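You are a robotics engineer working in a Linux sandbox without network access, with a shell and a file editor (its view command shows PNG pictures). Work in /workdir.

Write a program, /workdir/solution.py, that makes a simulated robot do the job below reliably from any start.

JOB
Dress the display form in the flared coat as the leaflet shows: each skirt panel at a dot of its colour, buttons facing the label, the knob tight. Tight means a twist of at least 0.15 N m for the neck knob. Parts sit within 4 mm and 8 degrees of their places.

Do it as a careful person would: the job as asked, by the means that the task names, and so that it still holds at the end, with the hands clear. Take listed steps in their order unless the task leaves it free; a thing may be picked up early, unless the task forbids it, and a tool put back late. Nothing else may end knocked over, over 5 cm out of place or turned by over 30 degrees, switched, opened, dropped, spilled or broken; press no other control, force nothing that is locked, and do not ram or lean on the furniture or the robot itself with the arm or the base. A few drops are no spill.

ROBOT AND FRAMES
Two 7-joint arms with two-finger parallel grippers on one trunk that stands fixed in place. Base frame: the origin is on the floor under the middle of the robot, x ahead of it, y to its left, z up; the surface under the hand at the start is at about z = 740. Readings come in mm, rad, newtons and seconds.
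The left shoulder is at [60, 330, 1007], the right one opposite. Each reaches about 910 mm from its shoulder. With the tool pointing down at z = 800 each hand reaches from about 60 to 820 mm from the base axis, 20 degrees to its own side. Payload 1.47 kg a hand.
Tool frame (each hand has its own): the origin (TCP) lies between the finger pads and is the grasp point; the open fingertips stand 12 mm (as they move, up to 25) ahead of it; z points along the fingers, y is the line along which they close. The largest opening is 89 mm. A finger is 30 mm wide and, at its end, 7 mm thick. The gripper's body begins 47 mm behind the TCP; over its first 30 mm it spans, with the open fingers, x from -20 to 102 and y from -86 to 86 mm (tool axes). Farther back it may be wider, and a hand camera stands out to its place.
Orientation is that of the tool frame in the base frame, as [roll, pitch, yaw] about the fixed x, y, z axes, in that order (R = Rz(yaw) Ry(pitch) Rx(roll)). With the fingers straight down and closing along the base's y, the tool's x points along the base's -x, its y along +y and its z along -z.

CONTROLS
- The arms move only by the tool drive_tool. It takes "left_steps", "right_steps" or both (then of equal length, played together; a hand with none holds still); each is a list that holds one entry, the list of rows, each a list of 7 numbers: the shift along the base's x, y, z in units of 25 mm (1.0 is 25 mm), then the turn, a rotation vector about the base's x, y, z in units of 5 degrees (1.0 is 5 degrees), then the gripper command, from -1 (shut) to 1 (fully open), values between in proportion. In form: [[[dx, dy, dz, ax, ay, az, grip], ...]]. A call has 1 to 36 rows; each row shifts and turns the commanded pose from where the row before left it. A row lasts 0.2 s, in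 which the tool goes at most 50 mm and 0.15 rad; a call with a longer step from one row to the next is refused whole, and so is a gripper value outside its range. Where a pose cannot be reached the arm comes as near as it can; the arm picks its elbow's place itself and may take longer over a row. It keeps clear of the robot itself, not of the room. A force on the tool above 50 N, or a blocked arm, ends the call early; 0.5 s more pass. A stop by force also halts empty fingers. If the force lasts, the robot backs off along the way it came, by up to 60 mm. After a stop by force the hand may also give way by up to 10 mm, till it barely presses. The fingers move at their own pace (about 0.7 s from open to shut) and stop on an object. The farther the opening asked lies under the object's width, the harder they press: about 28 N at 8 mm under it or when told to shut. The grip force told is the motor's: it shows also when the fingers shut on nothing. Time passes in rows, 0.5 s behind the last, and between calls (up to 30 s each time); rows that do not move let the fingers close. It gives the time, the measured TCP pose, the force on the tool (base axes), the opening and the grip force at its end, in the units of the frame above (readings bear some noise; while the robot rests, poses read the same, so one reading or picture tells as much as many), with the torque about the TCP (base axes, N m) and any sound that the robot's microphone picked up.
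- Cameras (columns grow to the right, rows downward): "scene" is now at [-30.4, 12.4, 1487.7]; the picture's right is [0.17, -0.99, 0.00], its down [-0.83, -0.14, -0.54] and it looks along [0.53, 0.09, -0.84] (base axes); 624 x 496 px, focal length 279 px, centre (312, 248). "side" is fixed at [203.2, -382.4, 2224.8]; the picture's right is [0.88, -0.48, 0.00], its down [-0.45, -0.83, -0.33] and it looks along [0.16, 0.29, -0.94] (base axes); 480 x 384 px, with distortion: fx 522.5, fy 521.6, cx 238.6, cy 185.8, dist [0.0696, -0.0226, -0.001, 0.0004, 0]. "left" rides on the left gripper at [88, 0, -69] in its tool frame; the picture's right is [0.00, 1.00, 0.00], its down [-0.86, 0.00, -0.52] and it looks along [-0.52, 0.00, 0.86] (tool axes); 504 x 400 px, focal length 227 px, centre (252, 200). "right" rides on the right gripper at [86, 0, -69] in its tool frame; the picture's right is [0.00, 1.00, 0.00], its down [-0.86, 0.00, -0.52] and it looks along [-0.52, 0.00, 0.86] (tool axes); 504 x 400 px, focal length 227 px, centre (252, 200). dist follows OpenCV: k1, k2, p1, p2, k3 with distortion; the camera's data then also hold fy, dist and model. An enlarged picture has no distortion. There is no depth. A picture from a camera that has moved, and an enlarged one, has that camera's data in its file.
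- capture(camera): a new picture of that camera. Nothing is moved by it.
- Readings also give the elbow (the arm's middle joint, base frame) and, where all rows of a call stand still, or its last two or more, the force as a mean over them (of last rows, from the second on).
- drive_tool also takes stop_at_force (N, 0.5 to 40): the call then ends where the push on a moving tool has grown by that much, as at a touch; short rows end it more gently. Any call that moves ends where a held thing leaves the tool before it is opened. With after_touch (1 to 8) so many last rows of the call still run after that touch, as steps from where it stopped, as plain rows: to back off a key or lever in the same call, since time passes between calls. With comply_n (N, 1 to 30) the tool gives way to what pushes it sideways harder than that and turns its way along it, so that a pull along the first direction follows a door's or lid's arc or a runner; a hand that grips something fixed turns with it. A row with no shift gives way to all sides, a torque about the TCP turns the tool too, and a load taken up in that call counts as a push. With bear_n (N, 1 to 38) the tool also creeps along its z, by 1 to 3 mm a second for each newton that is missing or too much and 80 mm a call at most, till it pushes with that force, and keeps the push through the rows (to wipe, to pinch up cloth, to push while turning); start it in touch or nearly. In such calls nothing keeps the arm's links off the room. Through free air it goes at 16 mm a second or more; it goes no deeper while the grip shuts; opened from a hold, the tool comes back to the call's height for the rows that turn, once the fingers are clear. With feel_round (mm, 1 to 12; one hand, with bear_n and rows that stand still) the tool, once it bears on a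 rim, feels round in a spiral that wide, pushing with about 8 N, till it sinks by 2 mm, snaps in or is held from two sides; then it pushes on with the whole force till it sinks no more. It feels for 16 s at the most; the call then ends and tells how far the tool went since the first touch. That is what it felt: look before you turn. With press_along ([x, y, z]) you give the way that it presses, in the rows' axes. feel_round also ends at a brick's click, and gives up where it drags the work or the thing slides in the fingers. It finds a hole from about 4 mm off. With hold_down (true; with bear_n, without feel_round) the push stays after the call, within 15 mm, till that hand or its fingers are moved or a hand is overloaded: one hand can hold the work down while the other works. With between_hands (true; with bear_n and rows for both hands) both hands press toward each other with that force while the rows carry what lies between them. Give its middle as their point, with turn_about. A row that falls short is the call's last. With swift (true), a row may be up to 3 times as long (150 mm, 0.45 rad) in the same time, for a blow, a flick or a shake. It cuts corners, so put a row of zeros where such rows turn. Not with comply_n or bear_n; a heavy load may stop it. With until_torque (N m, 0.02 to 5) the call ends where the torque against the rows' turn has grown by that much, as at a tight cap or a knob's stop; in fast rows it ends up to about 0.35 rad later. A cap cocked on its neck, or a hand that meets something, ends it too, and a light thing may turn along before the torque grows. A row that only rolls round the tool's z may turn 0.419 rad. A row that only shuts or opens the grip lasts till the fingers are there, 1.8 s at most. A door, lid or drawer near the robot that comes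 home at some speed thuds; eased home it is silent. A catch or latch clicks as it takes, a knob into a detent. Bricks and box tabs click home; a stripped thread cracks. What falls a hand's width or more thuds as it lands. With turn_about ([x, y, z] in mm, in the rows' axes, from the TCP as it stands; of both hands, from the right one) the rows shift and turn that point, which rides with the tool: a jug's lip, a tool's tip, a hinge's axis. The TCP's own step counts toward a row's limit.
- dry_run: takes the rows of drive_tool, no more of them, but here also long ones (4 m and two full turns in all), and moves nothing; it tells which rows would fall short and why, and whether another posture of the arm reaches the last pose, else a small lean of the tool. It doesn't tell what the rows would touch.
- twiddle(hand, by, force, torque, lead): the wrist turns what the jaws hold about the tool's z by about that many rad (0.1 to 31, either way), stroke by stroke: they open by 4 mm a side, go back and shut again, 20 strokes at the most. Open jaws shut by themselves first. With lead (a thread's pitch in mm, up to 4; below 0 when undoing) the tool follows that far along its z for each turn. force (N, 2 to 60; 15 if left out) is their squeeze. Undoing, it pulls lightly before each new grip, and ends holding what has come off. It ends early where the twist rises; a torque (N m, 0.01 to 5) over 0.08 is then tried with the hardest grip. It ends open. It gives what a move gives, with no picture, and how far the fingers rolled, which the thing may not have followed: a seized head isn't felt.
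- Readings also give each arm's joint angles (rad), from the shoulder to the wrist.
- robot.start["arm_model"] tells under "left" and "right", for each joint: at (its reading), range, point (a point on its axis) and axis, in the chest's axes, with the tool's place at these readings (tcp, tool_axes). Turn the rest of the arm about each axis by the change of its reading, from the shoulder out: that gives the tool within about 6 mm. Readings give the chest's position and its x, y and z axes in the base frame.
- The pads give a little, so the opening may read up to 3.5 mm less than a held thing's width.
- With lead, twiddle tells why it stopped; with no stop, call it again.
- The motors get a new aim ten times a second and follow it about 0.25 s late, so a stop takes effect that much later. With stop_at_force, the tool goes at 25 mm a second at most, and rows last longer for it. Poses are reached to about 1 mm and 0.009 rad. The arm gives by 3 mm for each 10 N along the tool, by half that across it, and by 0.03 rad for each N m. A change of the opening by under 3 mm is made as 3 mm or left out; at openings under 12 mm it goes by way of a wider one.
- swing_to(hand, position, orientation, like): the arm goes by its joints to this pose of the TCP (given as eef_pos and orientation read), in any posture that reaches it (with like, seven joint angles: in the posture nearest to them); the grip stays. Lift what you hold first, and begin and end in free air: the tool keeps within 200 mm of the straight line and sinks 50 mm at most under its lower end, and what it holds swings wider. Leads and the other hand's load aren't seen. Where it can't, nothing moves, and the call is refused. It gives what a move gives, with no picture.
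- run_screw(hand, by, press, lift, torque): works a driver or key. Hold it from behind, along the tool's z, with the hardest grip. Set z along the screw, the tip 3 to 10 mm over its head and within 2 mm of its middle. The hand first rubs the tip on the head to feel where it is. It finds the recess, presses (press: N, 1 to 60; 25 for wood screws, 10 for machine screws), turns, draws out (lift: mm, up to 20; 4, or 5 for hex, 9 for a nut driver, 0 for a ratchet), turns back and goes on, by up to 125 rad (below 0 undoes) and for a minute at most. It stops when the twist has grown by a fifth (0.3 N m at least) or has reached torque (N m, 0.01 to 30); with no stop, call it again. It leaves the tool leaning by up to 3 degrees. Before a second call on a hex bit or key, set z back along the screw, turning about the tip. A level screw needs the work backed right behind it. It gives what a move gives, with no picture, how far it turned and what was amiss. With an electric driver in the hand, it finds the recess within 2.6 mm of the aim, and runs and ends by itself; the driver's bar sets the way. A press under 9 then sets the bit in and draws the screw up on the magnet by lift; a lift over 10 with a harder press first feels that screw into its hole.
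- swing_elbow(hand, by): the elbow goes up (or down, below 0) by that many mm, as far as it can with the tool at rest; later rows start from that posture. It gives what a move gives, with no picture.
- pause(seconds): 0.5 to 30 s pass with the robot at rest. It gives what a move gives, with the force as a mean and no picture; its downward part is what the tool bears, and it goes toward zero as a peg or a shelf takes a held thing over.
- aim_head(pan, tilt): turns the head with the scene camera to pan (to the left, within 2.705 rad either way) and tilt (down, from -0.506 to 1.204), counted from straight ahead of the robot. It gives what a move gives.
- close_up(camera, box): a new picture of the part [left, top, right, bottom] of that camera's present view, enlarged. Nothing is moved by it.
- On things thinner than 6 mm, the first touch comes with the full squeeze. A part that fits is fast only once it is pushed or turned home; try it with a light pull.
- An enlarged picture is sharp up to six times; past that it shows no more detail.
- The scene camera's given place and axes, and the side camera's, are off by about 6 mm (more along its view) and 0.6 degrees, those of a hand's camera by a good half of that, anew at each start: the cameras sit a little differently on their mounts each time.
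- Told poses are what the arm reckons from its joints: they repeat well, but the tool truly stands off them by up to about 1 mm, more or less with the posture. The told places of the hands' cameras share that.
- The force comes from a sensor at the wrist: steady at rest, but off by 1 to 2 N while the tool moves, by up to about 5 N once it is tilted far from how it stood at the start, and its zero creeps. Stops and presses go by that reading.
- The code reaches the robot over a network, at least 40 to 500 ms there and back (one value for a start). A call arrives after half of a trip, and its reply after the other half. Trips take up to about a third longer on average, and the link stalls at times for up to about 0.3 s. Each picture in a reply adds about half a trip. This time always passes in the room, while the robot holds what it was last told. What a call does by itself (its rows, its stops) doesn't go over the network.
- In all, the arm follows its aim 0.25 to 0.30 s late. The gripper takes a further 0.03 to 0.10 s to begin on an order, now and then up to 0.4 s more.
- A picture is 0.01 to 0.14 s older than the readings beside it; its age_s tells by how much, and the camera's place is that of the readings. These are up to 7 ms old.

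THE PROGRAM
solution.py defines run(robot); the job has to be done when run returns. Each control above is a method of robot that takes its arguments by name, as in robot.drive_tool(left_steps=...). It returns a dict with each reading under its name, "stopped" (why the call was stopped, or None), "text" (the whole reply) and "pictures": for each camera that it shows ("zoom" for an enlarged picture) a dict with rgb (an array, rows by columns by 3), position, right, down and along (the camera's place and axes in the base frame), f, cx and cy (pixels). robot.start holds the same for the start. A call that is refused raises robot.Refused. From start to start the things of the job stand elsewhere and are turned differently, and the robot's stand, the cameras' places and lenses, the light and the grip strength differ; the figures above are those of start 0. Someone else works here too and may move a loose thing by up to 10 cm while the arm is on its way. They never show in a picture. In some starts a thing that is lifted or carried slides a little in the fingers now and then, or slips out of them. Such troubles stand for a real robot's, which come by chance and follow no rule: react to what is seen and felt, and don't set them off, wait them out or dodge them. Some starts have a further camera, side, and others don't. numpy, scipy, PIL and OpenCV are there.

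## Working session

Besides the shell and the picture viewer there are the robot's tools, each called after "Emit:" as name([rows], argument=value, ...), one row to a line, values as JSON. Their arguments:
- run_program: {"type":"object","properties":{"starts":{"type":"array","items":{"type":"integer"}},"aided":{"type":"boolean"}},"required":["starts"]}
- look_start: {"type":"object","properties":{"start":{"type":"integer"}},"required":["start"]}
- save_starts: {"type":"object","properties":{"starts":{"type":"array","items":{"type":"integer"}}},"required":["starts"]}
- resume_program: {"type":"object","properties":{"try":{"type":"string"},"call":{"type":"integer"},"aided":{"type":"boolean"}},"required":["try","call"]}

Start 0 reads:
time: 0.0
left_eef_pos: [412.3, 211.2, 1035.9]
left_orientation: [3.142, 0.002, 3.142]
left_contact_force: [0.0, 0.0, 0.0]
left_wrist_torque: [0.0, 0.0, 0.0]
left_width: 88.7
left_grasp_force: 0.1
left_joint angles: [1.452, -0.639, -0.864, 2.178, -0.476, 1.429, -2.372]
left_elbow: [82.0, 481.1, 1262.0]
right_eef_pos: [371.3, -124.4, 1098.4]
right_orientation: [3.141, 0.0, -3.141]
right_contact_force: [0.0, 0.0, 0.0]
right_wrist_torque: [0.0, 0.0, 0.0]
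right_width: 88.7
right_grasp_force: 0.2
right_joint angles: [1.018, -0.375, -0.346, 2.012, -0.126, 1.487, -2.435]
right_elbow: [43.2, -392.0, 1298.0]
chest position: [0.0, -0.1, 1007.0]
chest axes: [[1.0, -0.0002, 0.0], [0.0002, 1.0, 0.0], [0.0, 0.0, 1.0]]
head pan, tilt: [0.171, 1.002]
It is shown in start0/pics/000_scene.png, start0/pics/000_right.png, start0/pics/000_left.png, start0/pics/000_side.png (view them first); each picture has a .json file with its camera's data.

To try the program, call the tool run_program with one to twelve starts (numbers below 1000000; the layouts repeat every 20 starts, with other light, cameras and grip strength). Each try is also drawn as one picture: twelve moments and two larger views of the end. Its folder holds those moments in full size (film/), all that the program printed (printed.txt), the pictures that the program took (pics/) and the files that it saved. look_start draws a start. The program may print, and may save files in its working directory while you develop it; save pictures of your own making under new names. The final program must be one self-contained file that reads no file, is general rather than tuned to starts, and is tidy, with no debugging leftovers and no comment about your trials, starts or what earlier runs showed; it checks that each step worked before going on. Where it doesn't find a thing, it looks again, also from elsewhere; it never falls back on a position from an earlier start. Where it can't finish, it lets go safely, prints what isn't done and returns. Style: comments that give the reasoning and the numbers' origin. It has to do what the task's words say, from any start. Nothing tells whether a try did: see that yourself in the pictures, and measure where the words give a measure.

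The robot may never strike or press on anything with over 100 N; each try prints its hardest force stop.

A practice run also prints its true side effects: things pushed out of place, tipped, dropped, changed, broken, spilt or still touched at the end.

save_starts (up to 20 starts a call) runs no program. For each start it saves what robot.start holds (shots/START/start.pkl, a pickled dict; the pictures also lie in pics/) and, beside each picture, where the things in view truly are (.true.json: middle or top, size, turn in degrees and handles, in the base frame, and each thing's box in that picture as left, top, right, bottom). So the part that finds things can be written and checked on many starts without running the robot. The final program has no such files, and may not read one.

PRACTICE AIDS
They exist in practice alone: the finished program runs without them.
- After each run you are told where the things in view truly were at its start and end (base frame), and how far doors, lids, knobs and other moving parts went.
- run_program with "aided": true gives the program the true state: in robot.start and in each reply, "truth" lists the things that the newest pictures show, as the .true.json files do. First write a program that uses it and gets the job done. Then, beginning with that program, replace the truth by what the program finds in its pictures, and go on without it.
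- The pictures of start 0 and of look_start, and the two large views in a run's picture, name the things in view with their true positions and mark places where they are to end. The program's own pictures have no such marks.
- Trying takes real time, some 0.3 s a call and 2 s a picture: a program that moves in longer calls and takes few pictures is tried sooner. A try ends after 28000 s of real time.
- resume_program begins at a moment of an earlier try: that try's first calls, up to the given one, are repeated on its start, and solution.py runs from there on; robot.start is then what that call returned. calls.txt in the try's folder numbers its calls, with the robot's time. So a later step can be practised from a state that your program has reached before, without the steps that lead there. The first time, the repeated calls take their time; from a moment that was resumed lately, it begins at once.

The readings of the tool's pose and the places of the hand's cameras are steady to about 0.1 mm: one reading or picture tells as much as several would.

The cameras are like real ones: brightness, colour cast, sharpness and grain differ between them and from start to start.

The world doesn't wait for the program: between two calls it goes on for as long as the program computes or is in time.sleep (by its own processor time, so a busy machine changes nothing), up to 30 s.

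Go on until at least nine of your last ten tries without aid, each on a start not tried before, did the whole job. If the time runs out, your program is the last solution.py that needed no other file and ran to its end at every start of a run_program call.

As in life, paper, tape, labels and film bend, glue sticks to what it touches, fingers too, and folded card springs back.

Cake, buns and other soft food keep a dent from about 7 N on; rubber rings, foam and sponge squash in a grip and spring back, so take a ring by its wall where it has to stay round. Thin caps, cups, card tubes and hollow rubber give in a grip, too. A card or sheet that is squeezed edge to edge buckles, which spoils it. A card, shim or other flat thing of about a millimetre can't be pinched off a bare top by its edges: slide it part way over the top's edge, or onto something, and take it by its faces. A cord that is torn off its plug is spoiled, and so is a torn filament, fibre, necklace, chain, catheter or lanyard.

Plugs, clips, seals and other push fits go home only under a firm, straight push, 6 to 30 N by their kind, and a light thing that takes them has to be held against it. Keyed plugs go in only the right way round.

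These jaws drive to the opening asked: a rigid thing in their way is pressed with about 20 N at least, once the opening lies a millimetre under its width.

```bash
cd /workdir; ls -laR . | head -50; cat start0/pics/*.json | head -150; nproc; free -g; python3 --version
```

```text
.:
total 16
drwxr-xr-x  4 agent agent 4096 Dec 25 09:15 .
drwxr-xr-x 22 root  root  4096 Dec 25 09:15 ..
drwxr-xr-x  2 agent agent 4096 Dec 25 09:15 pics
drwxr-xr-x  3 agent agent 4096 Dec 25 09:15 start0

./pics:
total 8
drwxr-xr-x 2 agent agent 4096 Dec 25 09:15 .
drwxr-xr-x 4 agent agent 4096 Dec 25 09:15 ..

./start0:
total 12
drwxr-xr-x 3 agent agent 4096 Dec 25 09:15 .
drwxr-xr-x 4 agent agent 4096 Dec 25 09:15 ..
drwxr-xr-x 2 agent agent 4096 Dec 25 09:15 pics

./start0/pics:
total 1288
drwxr-xr-x 2 agent agent   4096 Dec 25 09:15 .
drwxr-xr-x 3 agent agent   4096 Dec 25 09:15 ..
-rw-r--r-- 1 agent agent    189 Jan  1  1970 000_left.json
-rw-r--r-- 1 agent agent 276892 Jan  1  1970 000_left.png
-rw-r--r-- 1 agent agent    195 Jan  1  1970 000_right.json
-rw-r--r-- 1 agent agent 279643 Jan  1  1970 000_right.png
-rw-r--r-- 1 agent agent    194 Jan  1  1970 000_scene.json
-rw-r--r-- 1 agent agent 417546 Jan  1  1970 000_scene.png
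-rw-r--r-- 1 agent agent    275 Jan  1  1970 000_side.json
-rw-r--r-- 1 agent agent 312203 Jan  1  1970 000_side.png
{"position": [323.7, 212.6, 1104.7], "right": [0.0018, 1.0, 0.001], "down": [0.8553, -0.002, 0.5181], "along": [0.5181, -0.0, -0.8553], "f": 227.3, "cx": 252.0, "cy": 200.0, "age_s": 0.049}{"position": [285.3, -124.8, 1167.4], "right": [0.0023, 1.0, 0.0001], "down": [0.8559, -0.0021, 0.5171], "along": [0.5171, -0.0011, -0.8559], "f": 227.3, "cx": 252.0, "cy": 200.0, "age_s": 0.025}{"position": [-30.4, 12.4, 1487.7], "right": [0.1694, -0.9856, 0.0], "down": [-0.8303, -0.1427, -0.5388], "along": [0.531, 0.0913, -0.8425], "f": 279.0, "cx": 312.0, "cy": 248.0, "age_s": 0.034}{"position": [203.2, -382.4, 2224.8], "right": [0.8772, -0.4801, 0.0], "down": [-0.4529, -0.8276, -0.3316], "along": [0.1592, 0.2909, -0.9434], "f": 522.5, "cx": 238.6, "cy": 185.8, "fy": 521.6, "dist": [0.0696, -0.0226, -0.001, 0.0004, 0], "model": "radial", "age_s": 0.023}2
               total        used        free      shared  buff/cache   available
Mem:               3           0           3           0           0           3
Swap:              0           0           0
Python 3.13.15
```

View /workdir/start0/pics/000_scene.png

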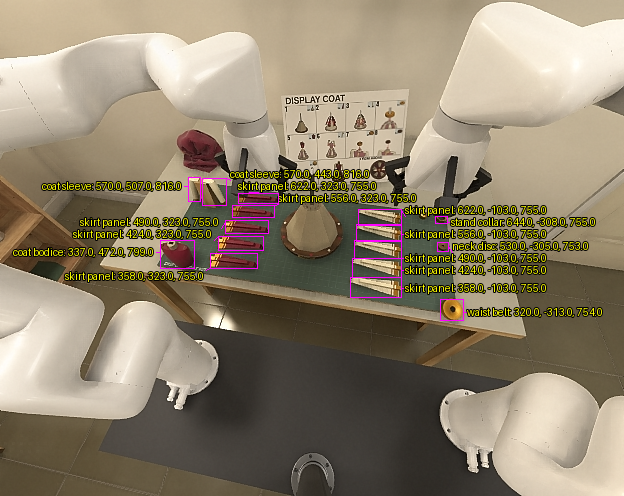

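View /workdir/start0/pics/000_right.png

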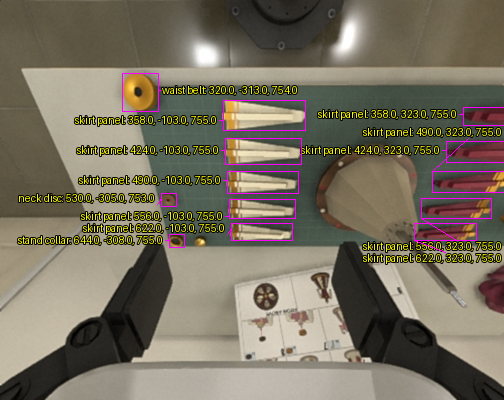

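View /workdir/start0/pics/000_left.png

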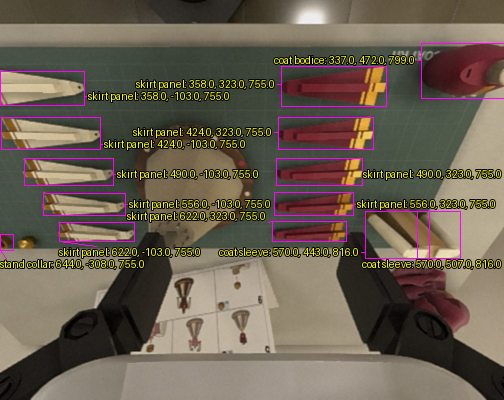

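View /workdir/start0/pics/000_side.png

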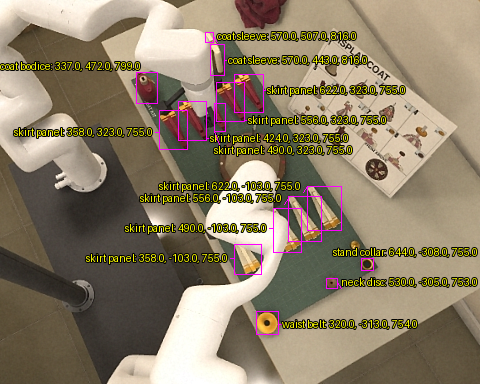

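Emit:
save_starts(starts=[0,1,2,3,4,5,6,7,8,9,10,11,12,13,14,15,16,17,18,19])

```text
shots/0: start.pkl, pics/000_scene.true.json, pics/000_right.true.json, pics/000_left.true.json, pics/000_side.true.json
shots/1: start.pkl, pics/000_scene.true.json, pics/000_right.true.json, pics/000_left.true.json, pics/000_side.true.json
shots/2: start.pkl, pics/000_scene.true.json, pics/000_right.true.json, pics/000_left.true.json, pics/000_side.true.json
shots/3: start.pkl, pics/000_scene.true.json, pics/000_right.true.json, pics/000_left.true.json, pics/000_side.true.json
shots/4: start.pkl, pics/000_scene.true.json, pics/000_right.true.json, pics/000_left.true.json, pics/000_side.true.json
shots/5: start.pkl, pics/000_scene.true.json, pics/000_right.true.json, pics/000_left.true.json, pics/000_side.true.json
shots/6: start.pkl, pics/000_scene.true.json, pics/000_right.true.json, pics/000_left.true.json, pics/000_side.true.json
shots/7: start.pkl, pics/000_scene.true.json, pics/000_right.true.json, pics/000_left.true.json, pics/000_side.true.json
shots/8: start.pkl, pics/000_scene.true.json, pics/000_right.true.json, pics/000_left.true.json, pics/000_side.true.json
shots/9: start.pkl, pics/000_scene.true.json, pics/000_right.true.json, pics/000_left.true.json, pics/000_side.true.json
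shots/10: start.pkl, pics/000_scene.true.json, pics/000_right.true.json, pics/000_left.true.json, pics/000_side.true.json
shots/11: start.pkl, pics/000_scene.true.json, pics/000_right.true.json, pics/000_left.true.json, pics/000_side.true.json
shots/12: start.pkl, pics/000_scene.true.json, pics/000_right.true.json, pics/000_left.true.json, pics/000_side.true.json
shots/13: start.pkl, pics/000_scene.true.json, pics/000_right.true.json, pics/000_left.true.json, pics/000_side.true.json
shots/14: start.pkl, pics/000_scene.true.json, pics/000_right.true.json, pics/000_left.true.json, pics/000_side.true.json
shots/15: start.pkl, pics/000_scene.true.json, pics/000_right.true.json, pics/000_left.true.json, pics/000_side.true.json
shots/16: start.pkl, pics/000_scene.true.json, pics/000_right.true.json, pics/000_left.true.json, pics/000_side.true.json
shots/17: start.pkl, pics/000_scene.true.json, pics/000_right.true.json, pics/000_left.true.json, pics/000_side.true.json
shots/18: start.pkl, pics/000_scene.true.json, pics/000_right.true.json, pics/000_left.true.json, pics/000_side.true.json
shots/19: start.pkl, pics/000_scene.true.json, pics/000_right.true.json, pics/000_left.true.json, pics/000_side.true.json
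```

```bash
cd /workdir; ls -la shots/0 shots/0/pics; cat shots/0/pics/000_scene.true.json; python3 -c "
import pickle
d=pickle.load(open('shots/0/start.pkl','rb'))
for k,v in d.items():
    if k=='pictures':
        for c,p in v.items(): print(c,{a:(b if a!='rgb' else b.shape) for a,b in p.items()})
    else: print(k,repr(v))
"; pip list 2>/dev/null
```

```text
shots/0:
total 2648
drwxr-xr-x  3 agent agent    4096 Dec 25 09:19 .
drwxr-xr-x 22 agent agent    4096 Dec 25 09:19 ..
drwxr-xr-x  2 agent agent    4096 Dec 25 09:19 pics
-rw-r--r--  1 agent agent 2696296 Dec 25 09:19 start.pkl

shots/0/pics:
total 1268
drwxr-xr-x 2 agent agent   4096 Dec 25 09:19 .
drwxr-xr-x 3 agent agent   4096 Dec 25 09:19 ..
-rw-r--r-- 1 agent agent    189 Jan  1  1970 000_left.json
-rw-r--r-- 1 agent agent 268501 Jan  1  1970 000_left.png
-rw-r--r-- 1 agent agent   2690 Jan  1  1970 000_left.true.json
-rw-r--r-- 1 agent agent    195 Jan  1  1970 000_right.json
-rw-r--r-- 1 agent agent 269256 Jan  1  1970 000_right.png
-rw-r--r-- 1 agent agent   2675 Jan  1  1970 000_right.true.json
-rw-r--r-- 1 agent agent    194 Jan  1  1970 000_scene.json
-rw-r--r-- 1 agent agent 410957 Jan  1  1970 000_scene.png
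-rw-r--r-- 1 agent agent   2763 Jan  1  1970 000_scene.true.json
-rw-r--r-- 1 agent agent    275 Jan  1  1970 000_side.json
-rw-r--r-- 1 agent agent 299988 Jan  1  1970 000_side.png
-rw-r--r-- 1 agent agent   2727 Jan  1  1970 000_side.true.json
{"time_s": 0.0, "things": [{"name": "skirt panel", "centre": [358.0, 323.0, 755.0], "size": [50.0, 76.0, 123.0], "yaw": 180.0, "tilt": 62, "foot_top_z": [692.0, 817.0], "box": [210, 253, 257, 268]}, {"name": "skirt panel", "centre": [424.0, 323.0, 755.0], "size": [50.0, 76.0, 123.0], "yaw": 180.0, "tilt": 62, "foot_top_z": [692.0, 817.0], "box": [218, 236, 263, 250]}, {"name": "skirt panel", "centre": [490.0, 323.0, 755.0], "size": [50.0, 76.0, 123.0], "yaw": 180.0, "tilt": 62, "foot_top_z": [692.0, 817.0], "box": [225, 220, 268, 233]}, {"name": "skirt panel", "centre": [556.0, 323.0, 755.0], "size": [50.0, 76.0, 123.0], "yaw": 180.0, "tilt": 62, "foot_top_z": [692.0, 817.0], "box": [232, 205, 274, 217]}, {"name": "skirt panel", "centre": [622.0, 323.0, 755.0], "size": [50.0, 76.0, 123.0], "yaw": 180.0, "tilt": 62, "foot_top_z": [692.0, 817.0], "box": [238, 193, 278, 203]}, {"name": "skirt panel", "centre": [358.0, -103.0, 755.0], "size": [50.0, 76.0, 123.0], "yaw": 0.0, "tilt": 62, "foot_top_z": [692.0, 817.0], "box": [350, 277, 401, 297]}, {"name": "skirt panel", "centre": [424.0, -103.0, 755.0], "size": [50.0, 76.0, 123.0], "yaw": 0.0, "tilt": 62, "foot_top_z": [692.0, 817.0], "box": [352, 258, 401, 277]}, {"name": "skirt panel", "centre": [490.0, -103.0, 755.0], "size": [50.0, 76.0, 123.0], "yaw": 0.0, "tilt": 62, "foot_top_z": [692.0, 817.0], "box": [354, 240, 401, 258]}, {"name": "skirt panel", "centre": [556.0, -103.0, 755.0], "size": [50.0, 76.0, 123.0], "yaw": 0.0, "tilt": 62, "foot_top_z": [692.0, 817.0], "box": [356, 224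, 401, 241]}, {"name": "skirt panel", "centre": [622.0, -103.0, 755.0], "size": [50.0, 76.0, 123.0], "yaw": 0.0, "tilt": 62, "foot_top_z": [692.0, 817.0], "box": [358, 209, 401, 225]}, {"name": "coat sleeve", "centre": [570.0, 507.0, 816.0], "size": [52.0, 21.0, 102.0], "yaw": 90.0, "tilt": 1, "foot_top_z": [764.0, 867.0], "box": [188, 177, 200, 201]}, {"name": "coat sleeve", "centre": [570.0, 443.0, 816.0], "size": [52.0, 21.0, 102.0], "yaw": -90.0, "tilt": 1, "foot_top_z": [764.0, 867.0], "box": [202, 178, 226, 205]}, {"name": "waist belt", "centre": [320.0, -313.0, 754.0], "size": [58.0, 58.0, 12.0], "yaw": -35.0, "tilt": 17, "foot_top_z": [737.0, 771.0], "box": [440, 299, 463, 320]}, {"name": "coat bodice", "centre": [337.0, 472.0, 799.0], "size": [80.0, 55.0, 100.0], "yaw": 92.0, "tilt": 0, "foot_top_z": [749.0, 849.0], "box": [160, 240, 194, 268]}, {"name": "stand collar", "centre": [644.0, -308.0, 755.0], "size": [32.0, 32.0, 12.0], "yaw": -28.0, "tilt": 0, "foot_top_z": [749.0, 761.0], "box": [435, 216, 447, 223]}, {"name": "neck disc", "centre": [530.0, -305.0, 753.0], "size": [30.0, 30.0, 9.0], "yaw": -5.0, "tilt": 0, "foot_top_z": [749.0, 758.0], "box": [437, 242, 448, 251]}]}stopped None
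text 'time: 0.0\nleft_eef_pos: [412.3, 211.2, 1035.9]\nleft_orientation: [3.142, 0.002, 3.142]\nleft_contact_force: [0.0, 0.0, 0.0]\nleft_wrist_torque: [0.0, 0.0, 0.0]\nleft_width: 88.7\nleft_grasp_force: 0.1\nleft_joint angles: [1.452, -0.639, -0.864, 2.178, -0.476, 1.429, -2.372]\nleft_elbow: [82.0, 481.1, 1262.0]\nright_eef_pos: [371.3, -124.4, 1098.4]\nright_orientation: [3.141, 0.0, -3.141]\nright_contact_force: [0.0, 0.0, 0.0]\nright_wrist_torque: [0.0, 0.0, 0.0]\nright_width: 88.7\nright_grasp_force: 0.2\nright_joint angles: [1.018, -0.375, -0.346, 2.012, -0.126, 1.487, -2.435]\nright_elbow: [43.2, -392.0, 1298.0]\nchest position: [0.0, -0.1, 1007.0]\nchest axes: [[1.0, -0.0002, 0.0], [0.0002, 1.0, 0.0], [0.0, 0.0, 1.0]]\nhead pan, tilt: [0.171, 1.002]'
time 0.0
left_eef_pos [412.3, 211.2, 1035.9]
left_orientation [3.142, 0.002, 3.142]
left_contact_force [0.0, 0.0, 0.0]
left_wrist_torque [0.0, 0.0, 0.0]
left_width 88.7
left_grasp_force 0.1
left_joint angles [1.452, -0.639, -0.864, 2.178, -0.476, 1.429, -2.372]
left_elbow [82.0, 481.1, 1262.0]
right_eef_pos [371.3, -124.4, 1098.4]
right_orientation [3.141, 0.0, -3.141]
right_contact_force [0.0, 0.0, 0.0]
right_wrist_torque [0.0, 0.0, 0.0]
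right_width 88.7
right_grasp_force 0.2
right_joint angles [1.018, -0.375, -0.346, 2.012, -0.126, 1.487, -2.435]
right_elbow [43.2, -392.0, 1298.0]
chest position [0.0, -0.1, 1007.0]
chest axes [[1.0, -0.0002, 0.0], [0.0002, 1.0, 0.0], [0.0, 0.0, 1.0]]
head pan, tilt [0.171, 1.002]
scene {'position': array([ -30.4,   12.4, 1487.7]), 'right': array([ 0.1694, -0.9856,  0.    ]), 'down': array([-0.8303, -0.1427, -0.5388]), 'along': array([ 0.531 ,  0.0913, -0.8425]), 'f': 279.0, 'cx': 312.0, 'cy': 248.0, 'age_s': 0.034, 'rgb': (496, 624, 3)}
right {'position': array([ 285.3, -124.8, 1167.4]), 'right': array([2.3e-03, 1.0e+00, 1.0e-04]), 'down': array([ 0.8559, -0.0021,  0.5171]), 'along': array([ 0.5171, -0.0011, -0.8559]), 'f': 227.3, 'cx': 252.0, 'cy': 200.0, 'age_s': 0.025, 'rgb': (400, 504, 3)}
left {'position': array([ 323.7,  212.6, 1104.7]), 'right': array([0.0018, 1.    , 0.001 ]), 'down': array([ 0.8553, -0.002 ,  0.5181]), 'along': array([ 0.5181, -0.    , -0.8553]), 'f': 227.3, 'cx': 252.0, 'cy': 200.0, 'age_s': 0.049, 'rgb': (400, 504, 3)}
side {'position': array([ 203.2, -382.4, 2224.8]), 'right': array([ 0.8772, -0.4801,  0.    ]), 'down': array([-0.4529, -0.8276, -0.3316]), 'along': array([ 0.1592,  0.2909, -0.9434]), 'f': 522.5, 'cx': 238.6, 'cy': 185.8, 'fy': 521.6, 'dist': array([ 0.0696, -0.0226, -0.001 ,  0.0004,  0.    ]), 'model': 'radial', 'age_s': 0.023, 'rgb': (384, 480, 3)}
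arm_model {'left': {'at': [1.45246, -0.63931, -0.86429, 2.17835, -0.47717, 1.42977, -2.37103], 'range': [[-3.05433, 3.05433], [-2.02458, 2.05949], [-3.05433, 3.05433], [-0.05236, 3.15905], [-3.05433, 3.05433], [-1.65806, 3.10669], [-3.05433, 3.05433]], 'point': [[60.0, 330.0, 0.0], [60.0, 330.0, 0.0], [39.4, 503.6, 235.1], [82.3, 481.1, 255.5], [357.4, 263.9, 275.7], [357.4, 263.9, 275.7], [412.0, 211.0, 178.7]], 'axis': [[0.0, 0.0, -1.0], [0.993, 0.118, 0.0], [0.0704, -0.5925, -0.8025], [0.5726, 0.6828, -0.4538], [-0.7109, 0.6892, 0.14], [0.6962, 0.7179, 0.001], [-0.001, -0.0004, 1.0]], 'slides': [False, False, False, False, False, False, False], 'tcp': [412.2, 211.1, 28.9], 'tool_axes': [[-1.0, -0.0004, -0.001], [-0.0004, 1.0, 0.0004], [0.001, 0.0004, -1.0]]}, 'right': {'at': [1.01805, -0.37594, -0.34505, 2.01202, -0.12549, 1.4865, -2.43526], 'range': [[-3.05433, 3.05433], [-2.02458, 2.05949], [-3.05433, 3.05433], [-0.05236, 3.15905], [-3.05433, 3.05433], [-1.65806, 3.10669], [-3.05433, 3.05433]], 'point': [[60.0, -330.0, 0.0], [60.0, -330.0, 0.0], [3.5, -421.6, 272.5], [42.8, -391.8, 290.7], [313.7, -173.5, 338.3], [313.7, -173.5, 338.3], [371.5, -124.2, 241.2]], 'axis': [[0.0, 0.0, 1.0], [-0.8511, 0.525, 0.0], [-0.1928, -0.3125, 0.9301], [-0.6358, 0.7618, 0.1242], [0.7582, 0.6465, -0.0848], [-0.6489, 0.7609, -0.0005], [-0.0002, -0.0008, -1.0]], 'slides': [False, False, False, False, False, False, False], 'tcp': [371.4, -124.3, 91.4], 'tool_axes': [[-1.0, 0.0002, 0.0002], [0.0002, 1.0, -0.0008], [-0.0002, -0.0008, -1.0]]}}
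```

```bash
cd /workdir; cat > /tmp/m.py <<'E'
from PIL import Image
import json,glob
for a in range(0,20,4):
    W=Image.new('RGB',(2*800,2*560))
    for i in range(4):
        im=Image.open(f'shots/{a+i}/pics/000_scene.png').crop((112,60,562,375)).resize((800,560),Image.LANCZOS)
        W.paste(im,((i%2)*800,(i//2)*560))
    W.save(f'/tmp/ov{a}.png')
for s in range(20):
    th={}
    for f in glob.glob(f'shots/{s}/pics/*.true.json'):
        for t in json.load(open(f))['things']:
            th[(t['name'],tuple(t['centre']))]=t
    print(s,len(th))
    for k,t in sorted(th.items()):
        if t['name']=='skirt panel':continue
        print('   ',t['name'],t['centre'],t['size'],t['yaw'],t.get('tilt'),t['foot_top_z'])
    print('    panels',[(int(t['centre'][0]),int(t['centre'][1]),int(t['centre'][2]),int(t['yaw']),t['tilt']) for k,t in sorted(th.items()) if t['name']=='skirt panel'], set(tuple(t['size']) for t in th.values() if t['name']=='skirt panel'))
E
python3 /tmp/m.py
```

```text
0 16
    coat bodice [337.0, 472.0, 799.0] [80.0, 55.0, 100.0] 92.0 0 [749.0, 849.0]
    coat sleeve [570.0, 443.0, 816.0] [52.0, 21.0, 102.0] -90.0 1 [764.0, 867.0]
    coat sleeve [570.0, 507.0, 816.0] [52.0, 21.0, 102.0] 90.0 1 [764.0, 867.0]
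    neck disc [530.0, -305.0, 753.0] [30.0, 30.0, 9.0] -5.0 0 [749.0, 758.0]
    stand collar [644.0, -308.0, 755.0] [32.0, 32.0, 12.0] -28.0 0 [749.0, 761.0]
    waist belt [320.0, -313.0, 754.0] [58.0, 58.0, 12.0] -35.0 17 [737.0, 771.0]
    panels [(358, -103, 755, 0, 62), (358, 323, 755, 180, 62), (424, -103, 755, 0, 62), (424, 323, 755, 180, 62), (490, -103, 755, 0, 62), (490, 323, 755, 180, 62), (556, -103, 755, 0, 62), (556, 323, 755, 180, 62), (622, -103, 755, 0, 62), (622, 323, 755, 180, 62)] {(50.0, 76.0, 123.0)}
1 16
    coat bodice [814.0, 567.0, 799.0] [80.0, 55.0, 100.0] -150.0 0 [749.0, 849.0]
    coat sleeve [720.0, 493.0, 816.0] [52.0, 21.0, 102.0] -90.0 1 [764.0, 867.0]
    coat sleeve [720.0, 557.0, 816.0] [52.0, 21.0, 102.0] 90.0 1 [764.0, 867.0]
    neck disc [644.0, -207.0, 753.0] [30.0, 30.0, 9.0] -115.0 0 [749.0, 758.0]
    stand collar [663.0, -267.0, 755.0] [32.0, 32.0, 12.0] -10.0 0 [749.0, 761.0]
    waist belt [483.0, -233.0, 755.0] [58.0, 58.0, 12.0] -106.0 0 [749.0, 761.0]
    panels [(508, -53, 755, 0, 62), (508, 373, 755, 180, 62), (574, -53, 755, 0, 62), (574, 373, 755, 180, 62), (640, -53, 755, 0, 62), (640, 373, 755, 180, 62), (706, -53, 755, 0, 62), (706, 373, 755, 180, 62), (772, -53, 755, 0, 62), (772, 373, 755, 180, 62)] {(50.0, 76.0, 123.0)}
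2 16
    coat bodice [500.0, 464.0, 799.0] [80.0, 55.0, 100.0] -34.0 0 [749.0, 849.0]
    coat sleeve [620.0, 443.0, 816.0] [52.0, 21.0, 102.0] -90.0 1 [764.0, 867.0]
    coat sleeve [620.0, 507.0, 816.0] [52.0, 21.0, 102.0] 90.0 1 [764.0, 867.0]
    neck disc [366.0, -259.0, 753.0] [30.0, 30.0, 9.0] -15.0 0 [749.0, 758.0]
    stand collar [352.0, -191.0, 752.0] [32.0, 32.0, 12.0] 8.0 24 [739.0, 765.0]
    waist belt [582.0, -321.0, 755.0] [58.0, 58.0, 12.0] 51.0 0 [749.0, 761.0]
    panels [(408, -103, 755, 0, 62), (408, 323, 755, 180, 62), (474, -103, 755, 0, 62), (474, 323, 755, 180, 62), (540, -103, 755, 0, 62), (540, 323, 755, 180, 62), (606, -103, 755, 0, 62), (606, 323, 755, 180, 62), (672, -103, 755, 0, 62), (672, 323, 755, 180, 62)] {(50.0, 76.0, 123.0)}
3 16
    coat bodice [536.0, 574.0, 767.0] [80.0, 55.0, 100.0] -40.0 88 [732.0, 802.0]
    coat sleeve [670.0, 393.0, 816.0] [52.0, 21.0, 102.0] -90.0 1 [764.0, 867.0]
    coat sleeve [670.0, 457.0, 816.0] [52.0, 21.0, 102.0] 90.0 1 [764.0, 867.0]
    neck disc [481.0, -386.0, 751.0] [30.0, 30.0, 9.0] -91.0 29 [740.0, 762.0]
    stand collar [458.0, -331.0, 755.0] [32.0, 32.0, 12.0] 104.0 0 [749.0, 761.0]
    waist belt [721.0, -362.0, 755.0] [58.0, 58.0, 12.0] -166.0 0 [749.0, 761.0]
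    panels [(458, -153, 755, 0, 62), (458, 273, 755, 180, 62), (524, -153, 755, 0, 62), (524, 273, 755, 180, 62), (590, -153, 755, 0, 62), (590, 273, 755, 180, 62), (656, -153, 755, 0, 62), (656, 273, 755, 180, 62), (722, -153, 755, 0, 62), (722, 273, 755, 180, 62)] {(50.0, 76.0, 123.0)}
4 16
    coat bodice [505.0, 405.0, 799.0] [80.0, 55.0, 100.0] 14.0 0 [749.0, 849.0]
    coat sleeve [670.0, 343.0, 816.0] [52.0, 21.0, 102.0] -90.0 1 [764.0, 867.0]
    coat sleeve [670.0, 407.0, 816.0] [52.0, 21.0, 102.0] 90.0 1 [764.0, 867.0]
    neck disc [613.0, -415.0, 753.0] [30.0, 30.0, 9.0] -169.0 0 [749.0, 758.0]
    stand collar [669.0, -420.0, 755.0] [32.0, 32.0, 12.0] -151.0 0 [749.0, 761.0]
    waist belt [535.0, -373.0, 755.0] [58.0, 58.0, 12.0] -143.0 0 [749.0, 761.0]
    panels [(458, -203, 755, 0, 62), (458, 223, 755, 180, 62), (524, -203, 755, 0, 62), (524, 223, 755, 180, 62), (590, -203, 755, 0, 62), (590, 223, 755, 180, 62), (656, -203, 755, 0, 62), (656, 223, 755, 180, 62), (722, -203, 755, 0, 62), (722, 223, 755, 180, 62)] {(50.0, 76.0, 123.0)}
5 16
    coat bodice [415.0, 542.0, 790.0] [80.0, 55.0, 100.0] 107.0 0 [740.0, 840.0]
    coat sleeve [570.0, 393.0, 816.0] [52.0, 21.0, 102.0] -90.0 1 [764.0, 867.0]
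    coat sleeve [570.0, 457.0, 816.0] [52.0, 21.0, 102.0] 90.0 1 [764.0, 867.0]
    neck disc [487.0, -385.0, 751.0] [30.0, 30.0, 9.0] -158.0 31 [737.0, 765.0]
    stand collar [507.0, -297.0, 755.0] [32.0, 32.0, 12.0] -64.0 0 [749.0, 761.0]
    waist belt [320.0, -16.0, 755.0] [58.0, 58.0, 12.0] 135.0 0 [749.0, 761.0]
    panels [(358, -153, 755, 0, 62), (358, 273, 755, 180, 62), (424, -153, 755, 0, 62), (424, 273, 755, 180, 62), (490, -153, 755, 0, 62), (490, 273, 755, 180, 62), (556, -153, 755, 0, 62), (556, 273, 755, 180, 62), (622, -153, 755, 0, 62), (622, 273, 755, 180, 62)] {(50.0, 76.0, 123.0)}
6 16
    coat bodice [511.0, 583.0, 767.0] [80.0, 55.0, 100.0] -158.0 88 [732.0, 802.0]
    coat sleeve [670.0, 393.0, 816.0] [52.0, 21.0, 102.0] -90.0 1 [764.0, 867.0]
    coat sleeve [670.0, 457.0, 816.0] [52.0, 21.0, 102.0] 90.0 1 [764.0, 867.0]
    neck disc [645.0, -300.0, 753.0] [30.0, 30.0, 9.0] -90.0 0 [749.0, 758.0]
    stand collar [567.0, -330.0, 755.0] [32.0, 32.0, 12.0] -147.0 0 [749.0, 761.0]
    waist belt [450.0, -318.0, 755.0] [58.0, 58.0, 12.0] -7.0 0 [749.0, 761.0]
    panels [(458, -153, 755, 0, 62), (458, 273, 755, 180, 62), (524, -153, 755, 0, 62), (524, 273, 755, 180, 62), (590, -153, 755, 0, 62), (590, 273, 755, 180, 62), (656, -153, 755, 0, 62), (656, 273, 755, 180, 62), (722, -153, 755, 0, 62), (722, 273, 755, 180, 62)] {(50.0, 76.0, 123.0)}
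7 16
    coat bodice [407.0, 532.0, 794.0] [80.0, 55.0, 100.0] -56.0 11 [736.0, 852.0]
    coat sleeve [520.0, 393.0, 816.0] [52.0, 21.0, 102.0] -90.0 1 [764.0, 867.0]
    coat sleeve [520.0, 457.0, 816.0] [52.0, 21.0, 102.0] 90.0 1 [764.0, 867.0]
    neck disc [464.0, -350.0, 753.0] [30.0, 30.0, 9.0] 174.0 0 [749.0, 758.0]
    stand collar [361.0, -321.0, 755.0] [32.0, 32.0, 12.0] -11.0 0 [749.0, 761.0]
    waist belt [284.0, -331.0, 755.0] [58.0, 58.0, 12.0] -40.0 0 [749.0, 761.0]
    panels [(308, -153, 755, 0, 62), (308, 273, 755, 180, 62), (374, -153, 755, 0, 62), (374, 273, 755, 180, 62), (440, -153, 755, 0, 62), (440, 273, 755, 180, 62), (506, -153, 755, 0, 62), (506, 273, 755, 180, 62), (572, -153, 755, 0, 62), (572, 273, 755, 180, 62)] {(50.0, 76.0, 123.0)}
8 16
    coat bodice [609.0, 300.0, 799.0] [80.0, 55.0, 100.0] -165.0 0 [749.0, 849.0]
    coat sleeve [520.0, 293.0, 816.0] [52.0, 21.0, 102.0] -90.0 1 [764.0, 867.0]
    coat sleeve [520.0, 357.0, 816.0] [52.0, 21.0, 102.0] 90.0 1 [764.0, 867.0]
    neck disc [498.0, -467.0, 753.0] [30.0, 30.0, 9.0] -78.0 0 [749.0, 758.0]
    stand collar [465.0, -397.0, 755.0] [32.0, 32.0, 12.0] -134.0 0 [749.0, 761.0]
    waist belt [349.0, -474.0, 755.0] [58.0, 58.0, 12.0] 165.0 0 [749.0, 761.0]
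    panels [(308, -253, 755, 0, 62), (308, 173, 755, 180, 62), (374, -253, 755, 0, 62), (374, 173, 755, 180, 62), (440, -253, 755, 0, 62), (440, 173, 755, 180, 62), (506, -253, 755, 0, 62), (506, 173, 755, 180, 62), (572, -253, 755, 0, 62), (572, 173, 755, 180, 62)] {(50.0, 76.0, 123.0)}
9 16
    coat bodice [837.0, 369.0, 767.0] [80.0, 55.0, 100.0] -99.0 88 [724.0, 810.0]
    coat sleeve [670.0, 393.0, 816.0] [52.0, 21.0, 102.0] -90.0 1 [764.0, 867.0]
    coat sleeve [670.0, 457.0, 816.0] [52.0, 21.0, 102.0] 90.0 1 [764.0, 867.0]
    neck disc [527.0, -305.0, 753.0] [30.0, 30.0, 9.0] -50.0 0 [749.0, 758.0]
    stand collar [505.0, -385.0, 753.0] [32.0, 32.0, 12.0] -98.0 31 [739.0, 767.0]
    waist belt [756.0, -389.0, 752.0] [58.0, 58.0, 12.0] -99.0 12 [738.0, 766.0]
    panels [(458, -153, 755, 0, 62), (458, 273, 755, 180, 62), (524, -153, 755, 0, 62), (524, 273, 755, 180, 62), (590, -153, 755, 0, 62), (590, 273, 755, 180, 62), (656, -153, 755, 0, 62), (656, 273, 755, 180, 62), (722, -153, 755, 0, 62), (722, 273, 755, 180, 62)] {(50.0, 76.0, 123.0)}
10 16
    coat bodice [454.0, 582.0, 799.0] [80.0, 55.0, 100.0] -168.0 0 [749.0, 849.0]
    coat sleeve [620.0, 493.0, 816.0] [52.0, 21.0, 102.0] -90.0 1 [764.0, 867.0]
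    coat sleeve [620.0, 557.0, 816.0] [52.0, 21.0, 102.0] 90.0 1 [764.0, 867.0]
    neck disc [565.0, -196.0, 753.0] [30.0, 30.0, 9.0] -105.0 0 [749.0, 758.0]
    stand collar [401.0, -219.0, 755.0] [32.0, 32.0, 12.0] -61.0 0 [749.0, 761.0]
    waist belt [564.0, -286.0, 754.0] [58.0, 58.0, 12.0] 52.0 16 [737.0, 771.0]
    panels [(408, -53, 755, 0, 62), (408, 373, 755, 180, 62), (474, -53, 755, 0, 62), (474, 373, 755, 180, 62), (540, -53, 755, 0, 62), (540, 373, 755, 180, 62), (606, -53, 755, 0, 62), (606, 373, 755, 180, 62), (672, -53, 755, 0, 62), (672, 373, 755, 180, 62)] {(50.0, 76.0, 123.0)}
11 16
    coat bodice [418.0, 592.0, 799.0] [80.0, 55.0, 100.0] -42.0 0 [749.0, 849.0]
    coat sleeve [570.0, 493.0, 816.0] [52.0, 21.0, 102.0] -90.0 1 [764.0, 867.0]
    coat sleeve [570.0, 557.0, 816.0] [52.0, 21.0, 102.0] 90.0 1 [764.0, 867.0]
    neck disc [326.0, -219.0, 753.0] [30.0, 30.0, 9.0] 22.0 0 [749.0, 758.0]
    stand collar [416.0, -252.0, 755.0] [32.0, 32.0, 12.0] 48.0 0 [749.0, 761.0]
    waist belt [567.0, -272.0, 755.0] [58.0, 58.0, 12.0] -162.0 0 [749.0, 761.0]
    panels [(358, -53, 755, 0, 62), (358, 373, 755, 180, 62), (424, -53, 755, 0, 62), (424, 373, 755, 180, 62), (490, -53, 755, 0, 62), (490, 373, 755, 180, 62), (556, -53, 755, 0, 62), (556, 373, 755, 180, 62), (622, -53, 755, 0, 62), (622, 373, 755, 180, 62)] {(50.0, 76.0, 123.0)}
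12 16
    coat bodice [459.0, 336.0, 799.0] [80.0, 55.0, 100.0] -175.0 0 [749.0, 849.0]
    coat sleeve [570.0, 293.0, 816.0] [52.0, 21.0, 102.0] -90.0 1 [764.0, 867.0]
    coat sleeve [570.0, 357.0, 816.0] [52.0, 21.0, 102.0] 90.0 1 [764.0, 867.0]
    neck disc [356.0, -478.0, 753.0] [30.0, 30.0, 9.0] 0.0 0 [749.0, 758.0]
    stand collar [624.0, -478.0, 755.0] [32.0, 32.0, 12.0] 19.0 0 [749.0, 761.0]
    waist belt [315.0, -400.0, 755.0] [58.0, 58.0, 12.0] -109.0 0 [749.0, 761.0]
    panels [(358, -253, 755, 0, 62), (358, 173, 755, 180, 62), (424, -253, 755, 0, 62), (424, 173, 755, 180, 62), (490, -253, 755, 0, 62), (490, 173, 755, 180, 62), (556, -253, 755, 0, 62), (556, 173, 755, 180, 62), (622, -253, 755, 0, 62), (622, 173, 755, 180, 62)] {(50.0, 76.0, 123.0)}
13 16
    coat bodice [457.0, 489.0, 767.0] [80.0, 55.0, 100.0] 175.0 88 [732.0, 802.0]
    coat sleeve [520.0, 293.0, 816.0] [52.0, 21.0, 102.0] -90.0 1 [764.0, 867.0]
    coat sleeve [520.0, 357.0, 816.0] [52.0, 21.0, 102.0] 90.0 1 [764.0, 867.0]
    neck disc [428.0, -447.0, 753.0] [30.0, 30.0, 9.0] 171.0 0 [749.0, 758.0]
    stand collar [265.0, -463.0, 755.0] [32.0, 32.0, 12.0] 114.0 0 [749.0, 761.0]
    waist belt [356.0, -457.0, 755.0] [58.0, 58.0, 12.0] 75.0 0 [749.0, 761.0]
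    panels [(308, -253, 755, 0, 62), (308, 173, 755, 180, 62), (374, -253, 755, 0, 62), (374, 173, 755, 180, 62), (440, -253, 755, 0, 62), (440, 173, 755, 180, 62), (506, -253, 755, 0, 62), (506, 173, 755, 180, 62), (572, -253, 755, 0, 62), (572, 173, 755, 180, 62)] {(50.0, 76.0, 123.0)}
14 16
    coat bodice [706.0, 442.0, 799.0] [80.0, 55.0, 100.0] 79.0 0 [749.0, 849.0]
    coat sleeve [620.0, 343.0, 816.0] [52.0, 21.0, 102.0] -90.0 1 [764.0, 867.0]
    coat sleeve [620.0, 407.0, 816.0] [52.0, 21.0, 102.0] 90.0 1 [764.0, 867.0]
    neck disc [650.0, -412.0, 753.0] [30.0, 30.0, 9.0] 68.0 0 [749.0, 758.0]
    stand collar [379.0, -369.0, 755.0] [32.0, 32.0, 12.0] -78.0 0 [749.0, 761.0]
    waist belt [458.0, -369.0, 755.0] [58.0, 58.0, 12.0] 61.0 0 [749.0, 761.0]
    panels [(408, -203, 755, 0, 62), (408, 223, 755, 180, 62), (474, -203, 755, 0, 62), (474, 223, 755, 180, 62), (540, -203, 755, 0, 62), (540, 223, 755, 180, 62), (606, -203, 755, 0, 62), (606, 223, 755, 180, 62), (672, -203, 755, 0, 62), (672, 223, 755, 180, 62)] {(50.0, 76.0, 123.0)}
15 16
    coat bodice [792.0, 435.0, 767.0] [80.0, 55.0, 100.0] 96.0 88 [726.0, 809.0]
    coat sleeve [620.0, 393.0, 816.0] [52.0, 21.0, 102.0] -90.0 1 [764.0, 867.0]
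    coat sleeve [620.0, 457.0, 816.0] [52.0, 21.0, 102.0] 90.0 1 [764.0, 867.0]
    neck disc [617.0, -371.0, 753.0] [30.0, 30.0, 9.0] 135.0 0 [749.0, 758.0]
    stand collar [675.0, -352.0, 755.0] [32.0, 32.0, 12.0] 2.0 0 [749.0, 761.0]
    waist belt [417.0, -348.0, 755.0] [58.0, 58.0, 12.0] 16.0 0 [749.0, 761.0]
    panels [(408, -153, 755, 0, 62), (408, 273, 755, 180, 62), (474, -153, 755, 0, 62), (474, 273, 755, 180, 62), (540, -153, 755, 0, 62), (540, 273, 755, 180, 62), (606, -153, 755, 0, 62), (606, 273, 755, 180, 62), (672, -153, 755, 0, 62), (672, 273, 755, 180, 62)] {(50.0, 76.0, 123.0)}
16 16
    coat bodice [600.0, 474.0, 799.0] [80.0, 55.0, 100.0] -61.0 0 [749.0, 849.0]
    coat sleeve [670.0, 443.0, 816.0] [52.0, 21.0, 102.0] -90.0 1 [764.0, 867.0]
    coat sleeve [670.0, 507.0, 816.0] [52.0, 21.0, 102.0] 90.0 1 [764.0, 867.0]
    neck disc [703.0, -318.0, 753.0] [30.0, 30.0, 9.0] -34.0 0 [749.0, 758.0]
    stand collar [544.0, -278.0, 755.0] [32.0, 32.0, 12.0] -167.0 0 [749.0, 761.0]
    waist belt [463.0, -283.0, 755.0] [58.0, 58.0, 12.0] 51.0 0 [749.0, 761.0]
    panels [(458, -103, 755, 0, 62), (458, 323, 755, 180, 62), (524, -103, 755, 0, 62), (524, 323, 755, 180, 62), (590, -103, 755, 0, 62), (590, 323, 755, 180, 62), (656, -103, 755, 0, 62), (656, 323, 755, 180, 62), (722, -103, 755, 0, 62), (722, 323, 755, 180, 62)] {(50.0, 76.0, 123.0)}
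17 16
    coat bodice [651.0, 409.0, 799.0] [80.0, 55.0, 100.0] 101.0 0 [749.0, 849.0]
    coat sleeve [720.0, 343.0, 816.0] [52.0, 21.0, 102.0] -90.0 1 [764.0, 867.0]
    coat sleeve [720.0, 407.0, 816.0] [52.0, 21.0, 102.0] 90.0 1 [764.0, 867.0]
    neck disc [616.0, -406.0, 753.0] [30.0, 30.0, 9.0] 81.0 0 [749.0, 758.0]
    stand collar [477.0, -86.0, 755.0] [32.0, 32.0, 12.0] -57.0 0 [749.0, 761.0]
    waist belt [694.0, -400.0, 755.0] [58.0, 58.0, 12.0] 23.0 0 [749.0, 761.0]
    panels [(508, -203, 755, 0, 62), (508, 223, 755, 180, 62), (574, -203, 755, 0, 62), (574, 223, 755, 180, 62), (640, -203, 755, 0, 62), (640, 223, 755, 180, 62), (706, -203, 755, 0, 62), (706, 223, 755, 180, 62), (772, -203, 755, 0, 62), (772, 223, 755, 180, 62)] {(50.0, 76.0, 123.0)}
18 16
    coat bodice [439.0, 425.0, 799.0] [80.0, 55.0, 100.0] -123.0 0 [749.0, 849.0]
    coat sleeve [520.0, 393.0, 816.0] [52.0, 21.0, 102.0] -90.0 1 [764.0, 867.0]
    coat sleeve [520.0, 457.0, 816.0] [52.0, 21.0, 102.0] 90.0 1 [764.0, 867.0]
    neck disc [495.0, -300.0, 753.0] [30.0, 30.0, 9.0] -90.0 0 [749.0, 758.0]
    stand collar [279.0, -336.0, 755.0] [32.0, 32.0, 12.0] 50.0 0 [749.0, 761.0]
    waist belt [377.0, -369.0, 755.0] [58.0, 58.0, 12.0] 164.0 0 [749.0, 761.0]
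    panels [(308, -153, 755, 0, 62), (308, 273, 755, 180, 62), (374, -153, 755, 0, 62), (374, 273, 755, 180, 62), (440, -153, 755, 0, 62), (440, 273, 755, 180, 62), (506, -153, 755, 0, 62), (506, 273, 755, 180, 62), (572, -153, 755, 0, 62), (572, 273, 755, 180, 62)] {(50.0, 76.0, 123.0)}
19 16
    coat bodice [390.0, 427.0, 799.0] [80.0, 55.0, 100.0] -50.0 0 [749.0, 849.0]
    coat sleeve [620.0, 343.0, 816.0] [52.0, 21.0, 102.0] -90.0 1 [764.0, 867.0]
    coat sleeve [620.0, 407.0, 816.0] [52.0, 21.0, 102.0] 90.0 1 [764.0, 867.0]
    neck disc [550.0, -413.0, 753.0] [30.0, 30.0, 9.0] 144.0 0 [749.0, 758.0]
    stand collar [475.0, -419.0, 755.0] [32.0, 32.0, 12.0] -151.0 0 [749.0, 761.0]
    waist belt [679.0, -427.0, 755.0] [58.0, 58.0, 12.0] -172.0 0 [749.0, 761.0]
    panels [(408, -203, 755, 0, 62), (408, 223, 755, 180, 62), (474, -203, 755, 0, 62), (474, 223, 755, 180, 62), (540, -203, 755, 0, 62), (540, 223, 755, 180, 62), (606, -203, 755, 0, 62), (606, 223, 755, 180, 62), (672, -203, 755, 0, 62), (672, 223, 755, 180, 62)] {(50.0, 76.0, 123.0)}
```

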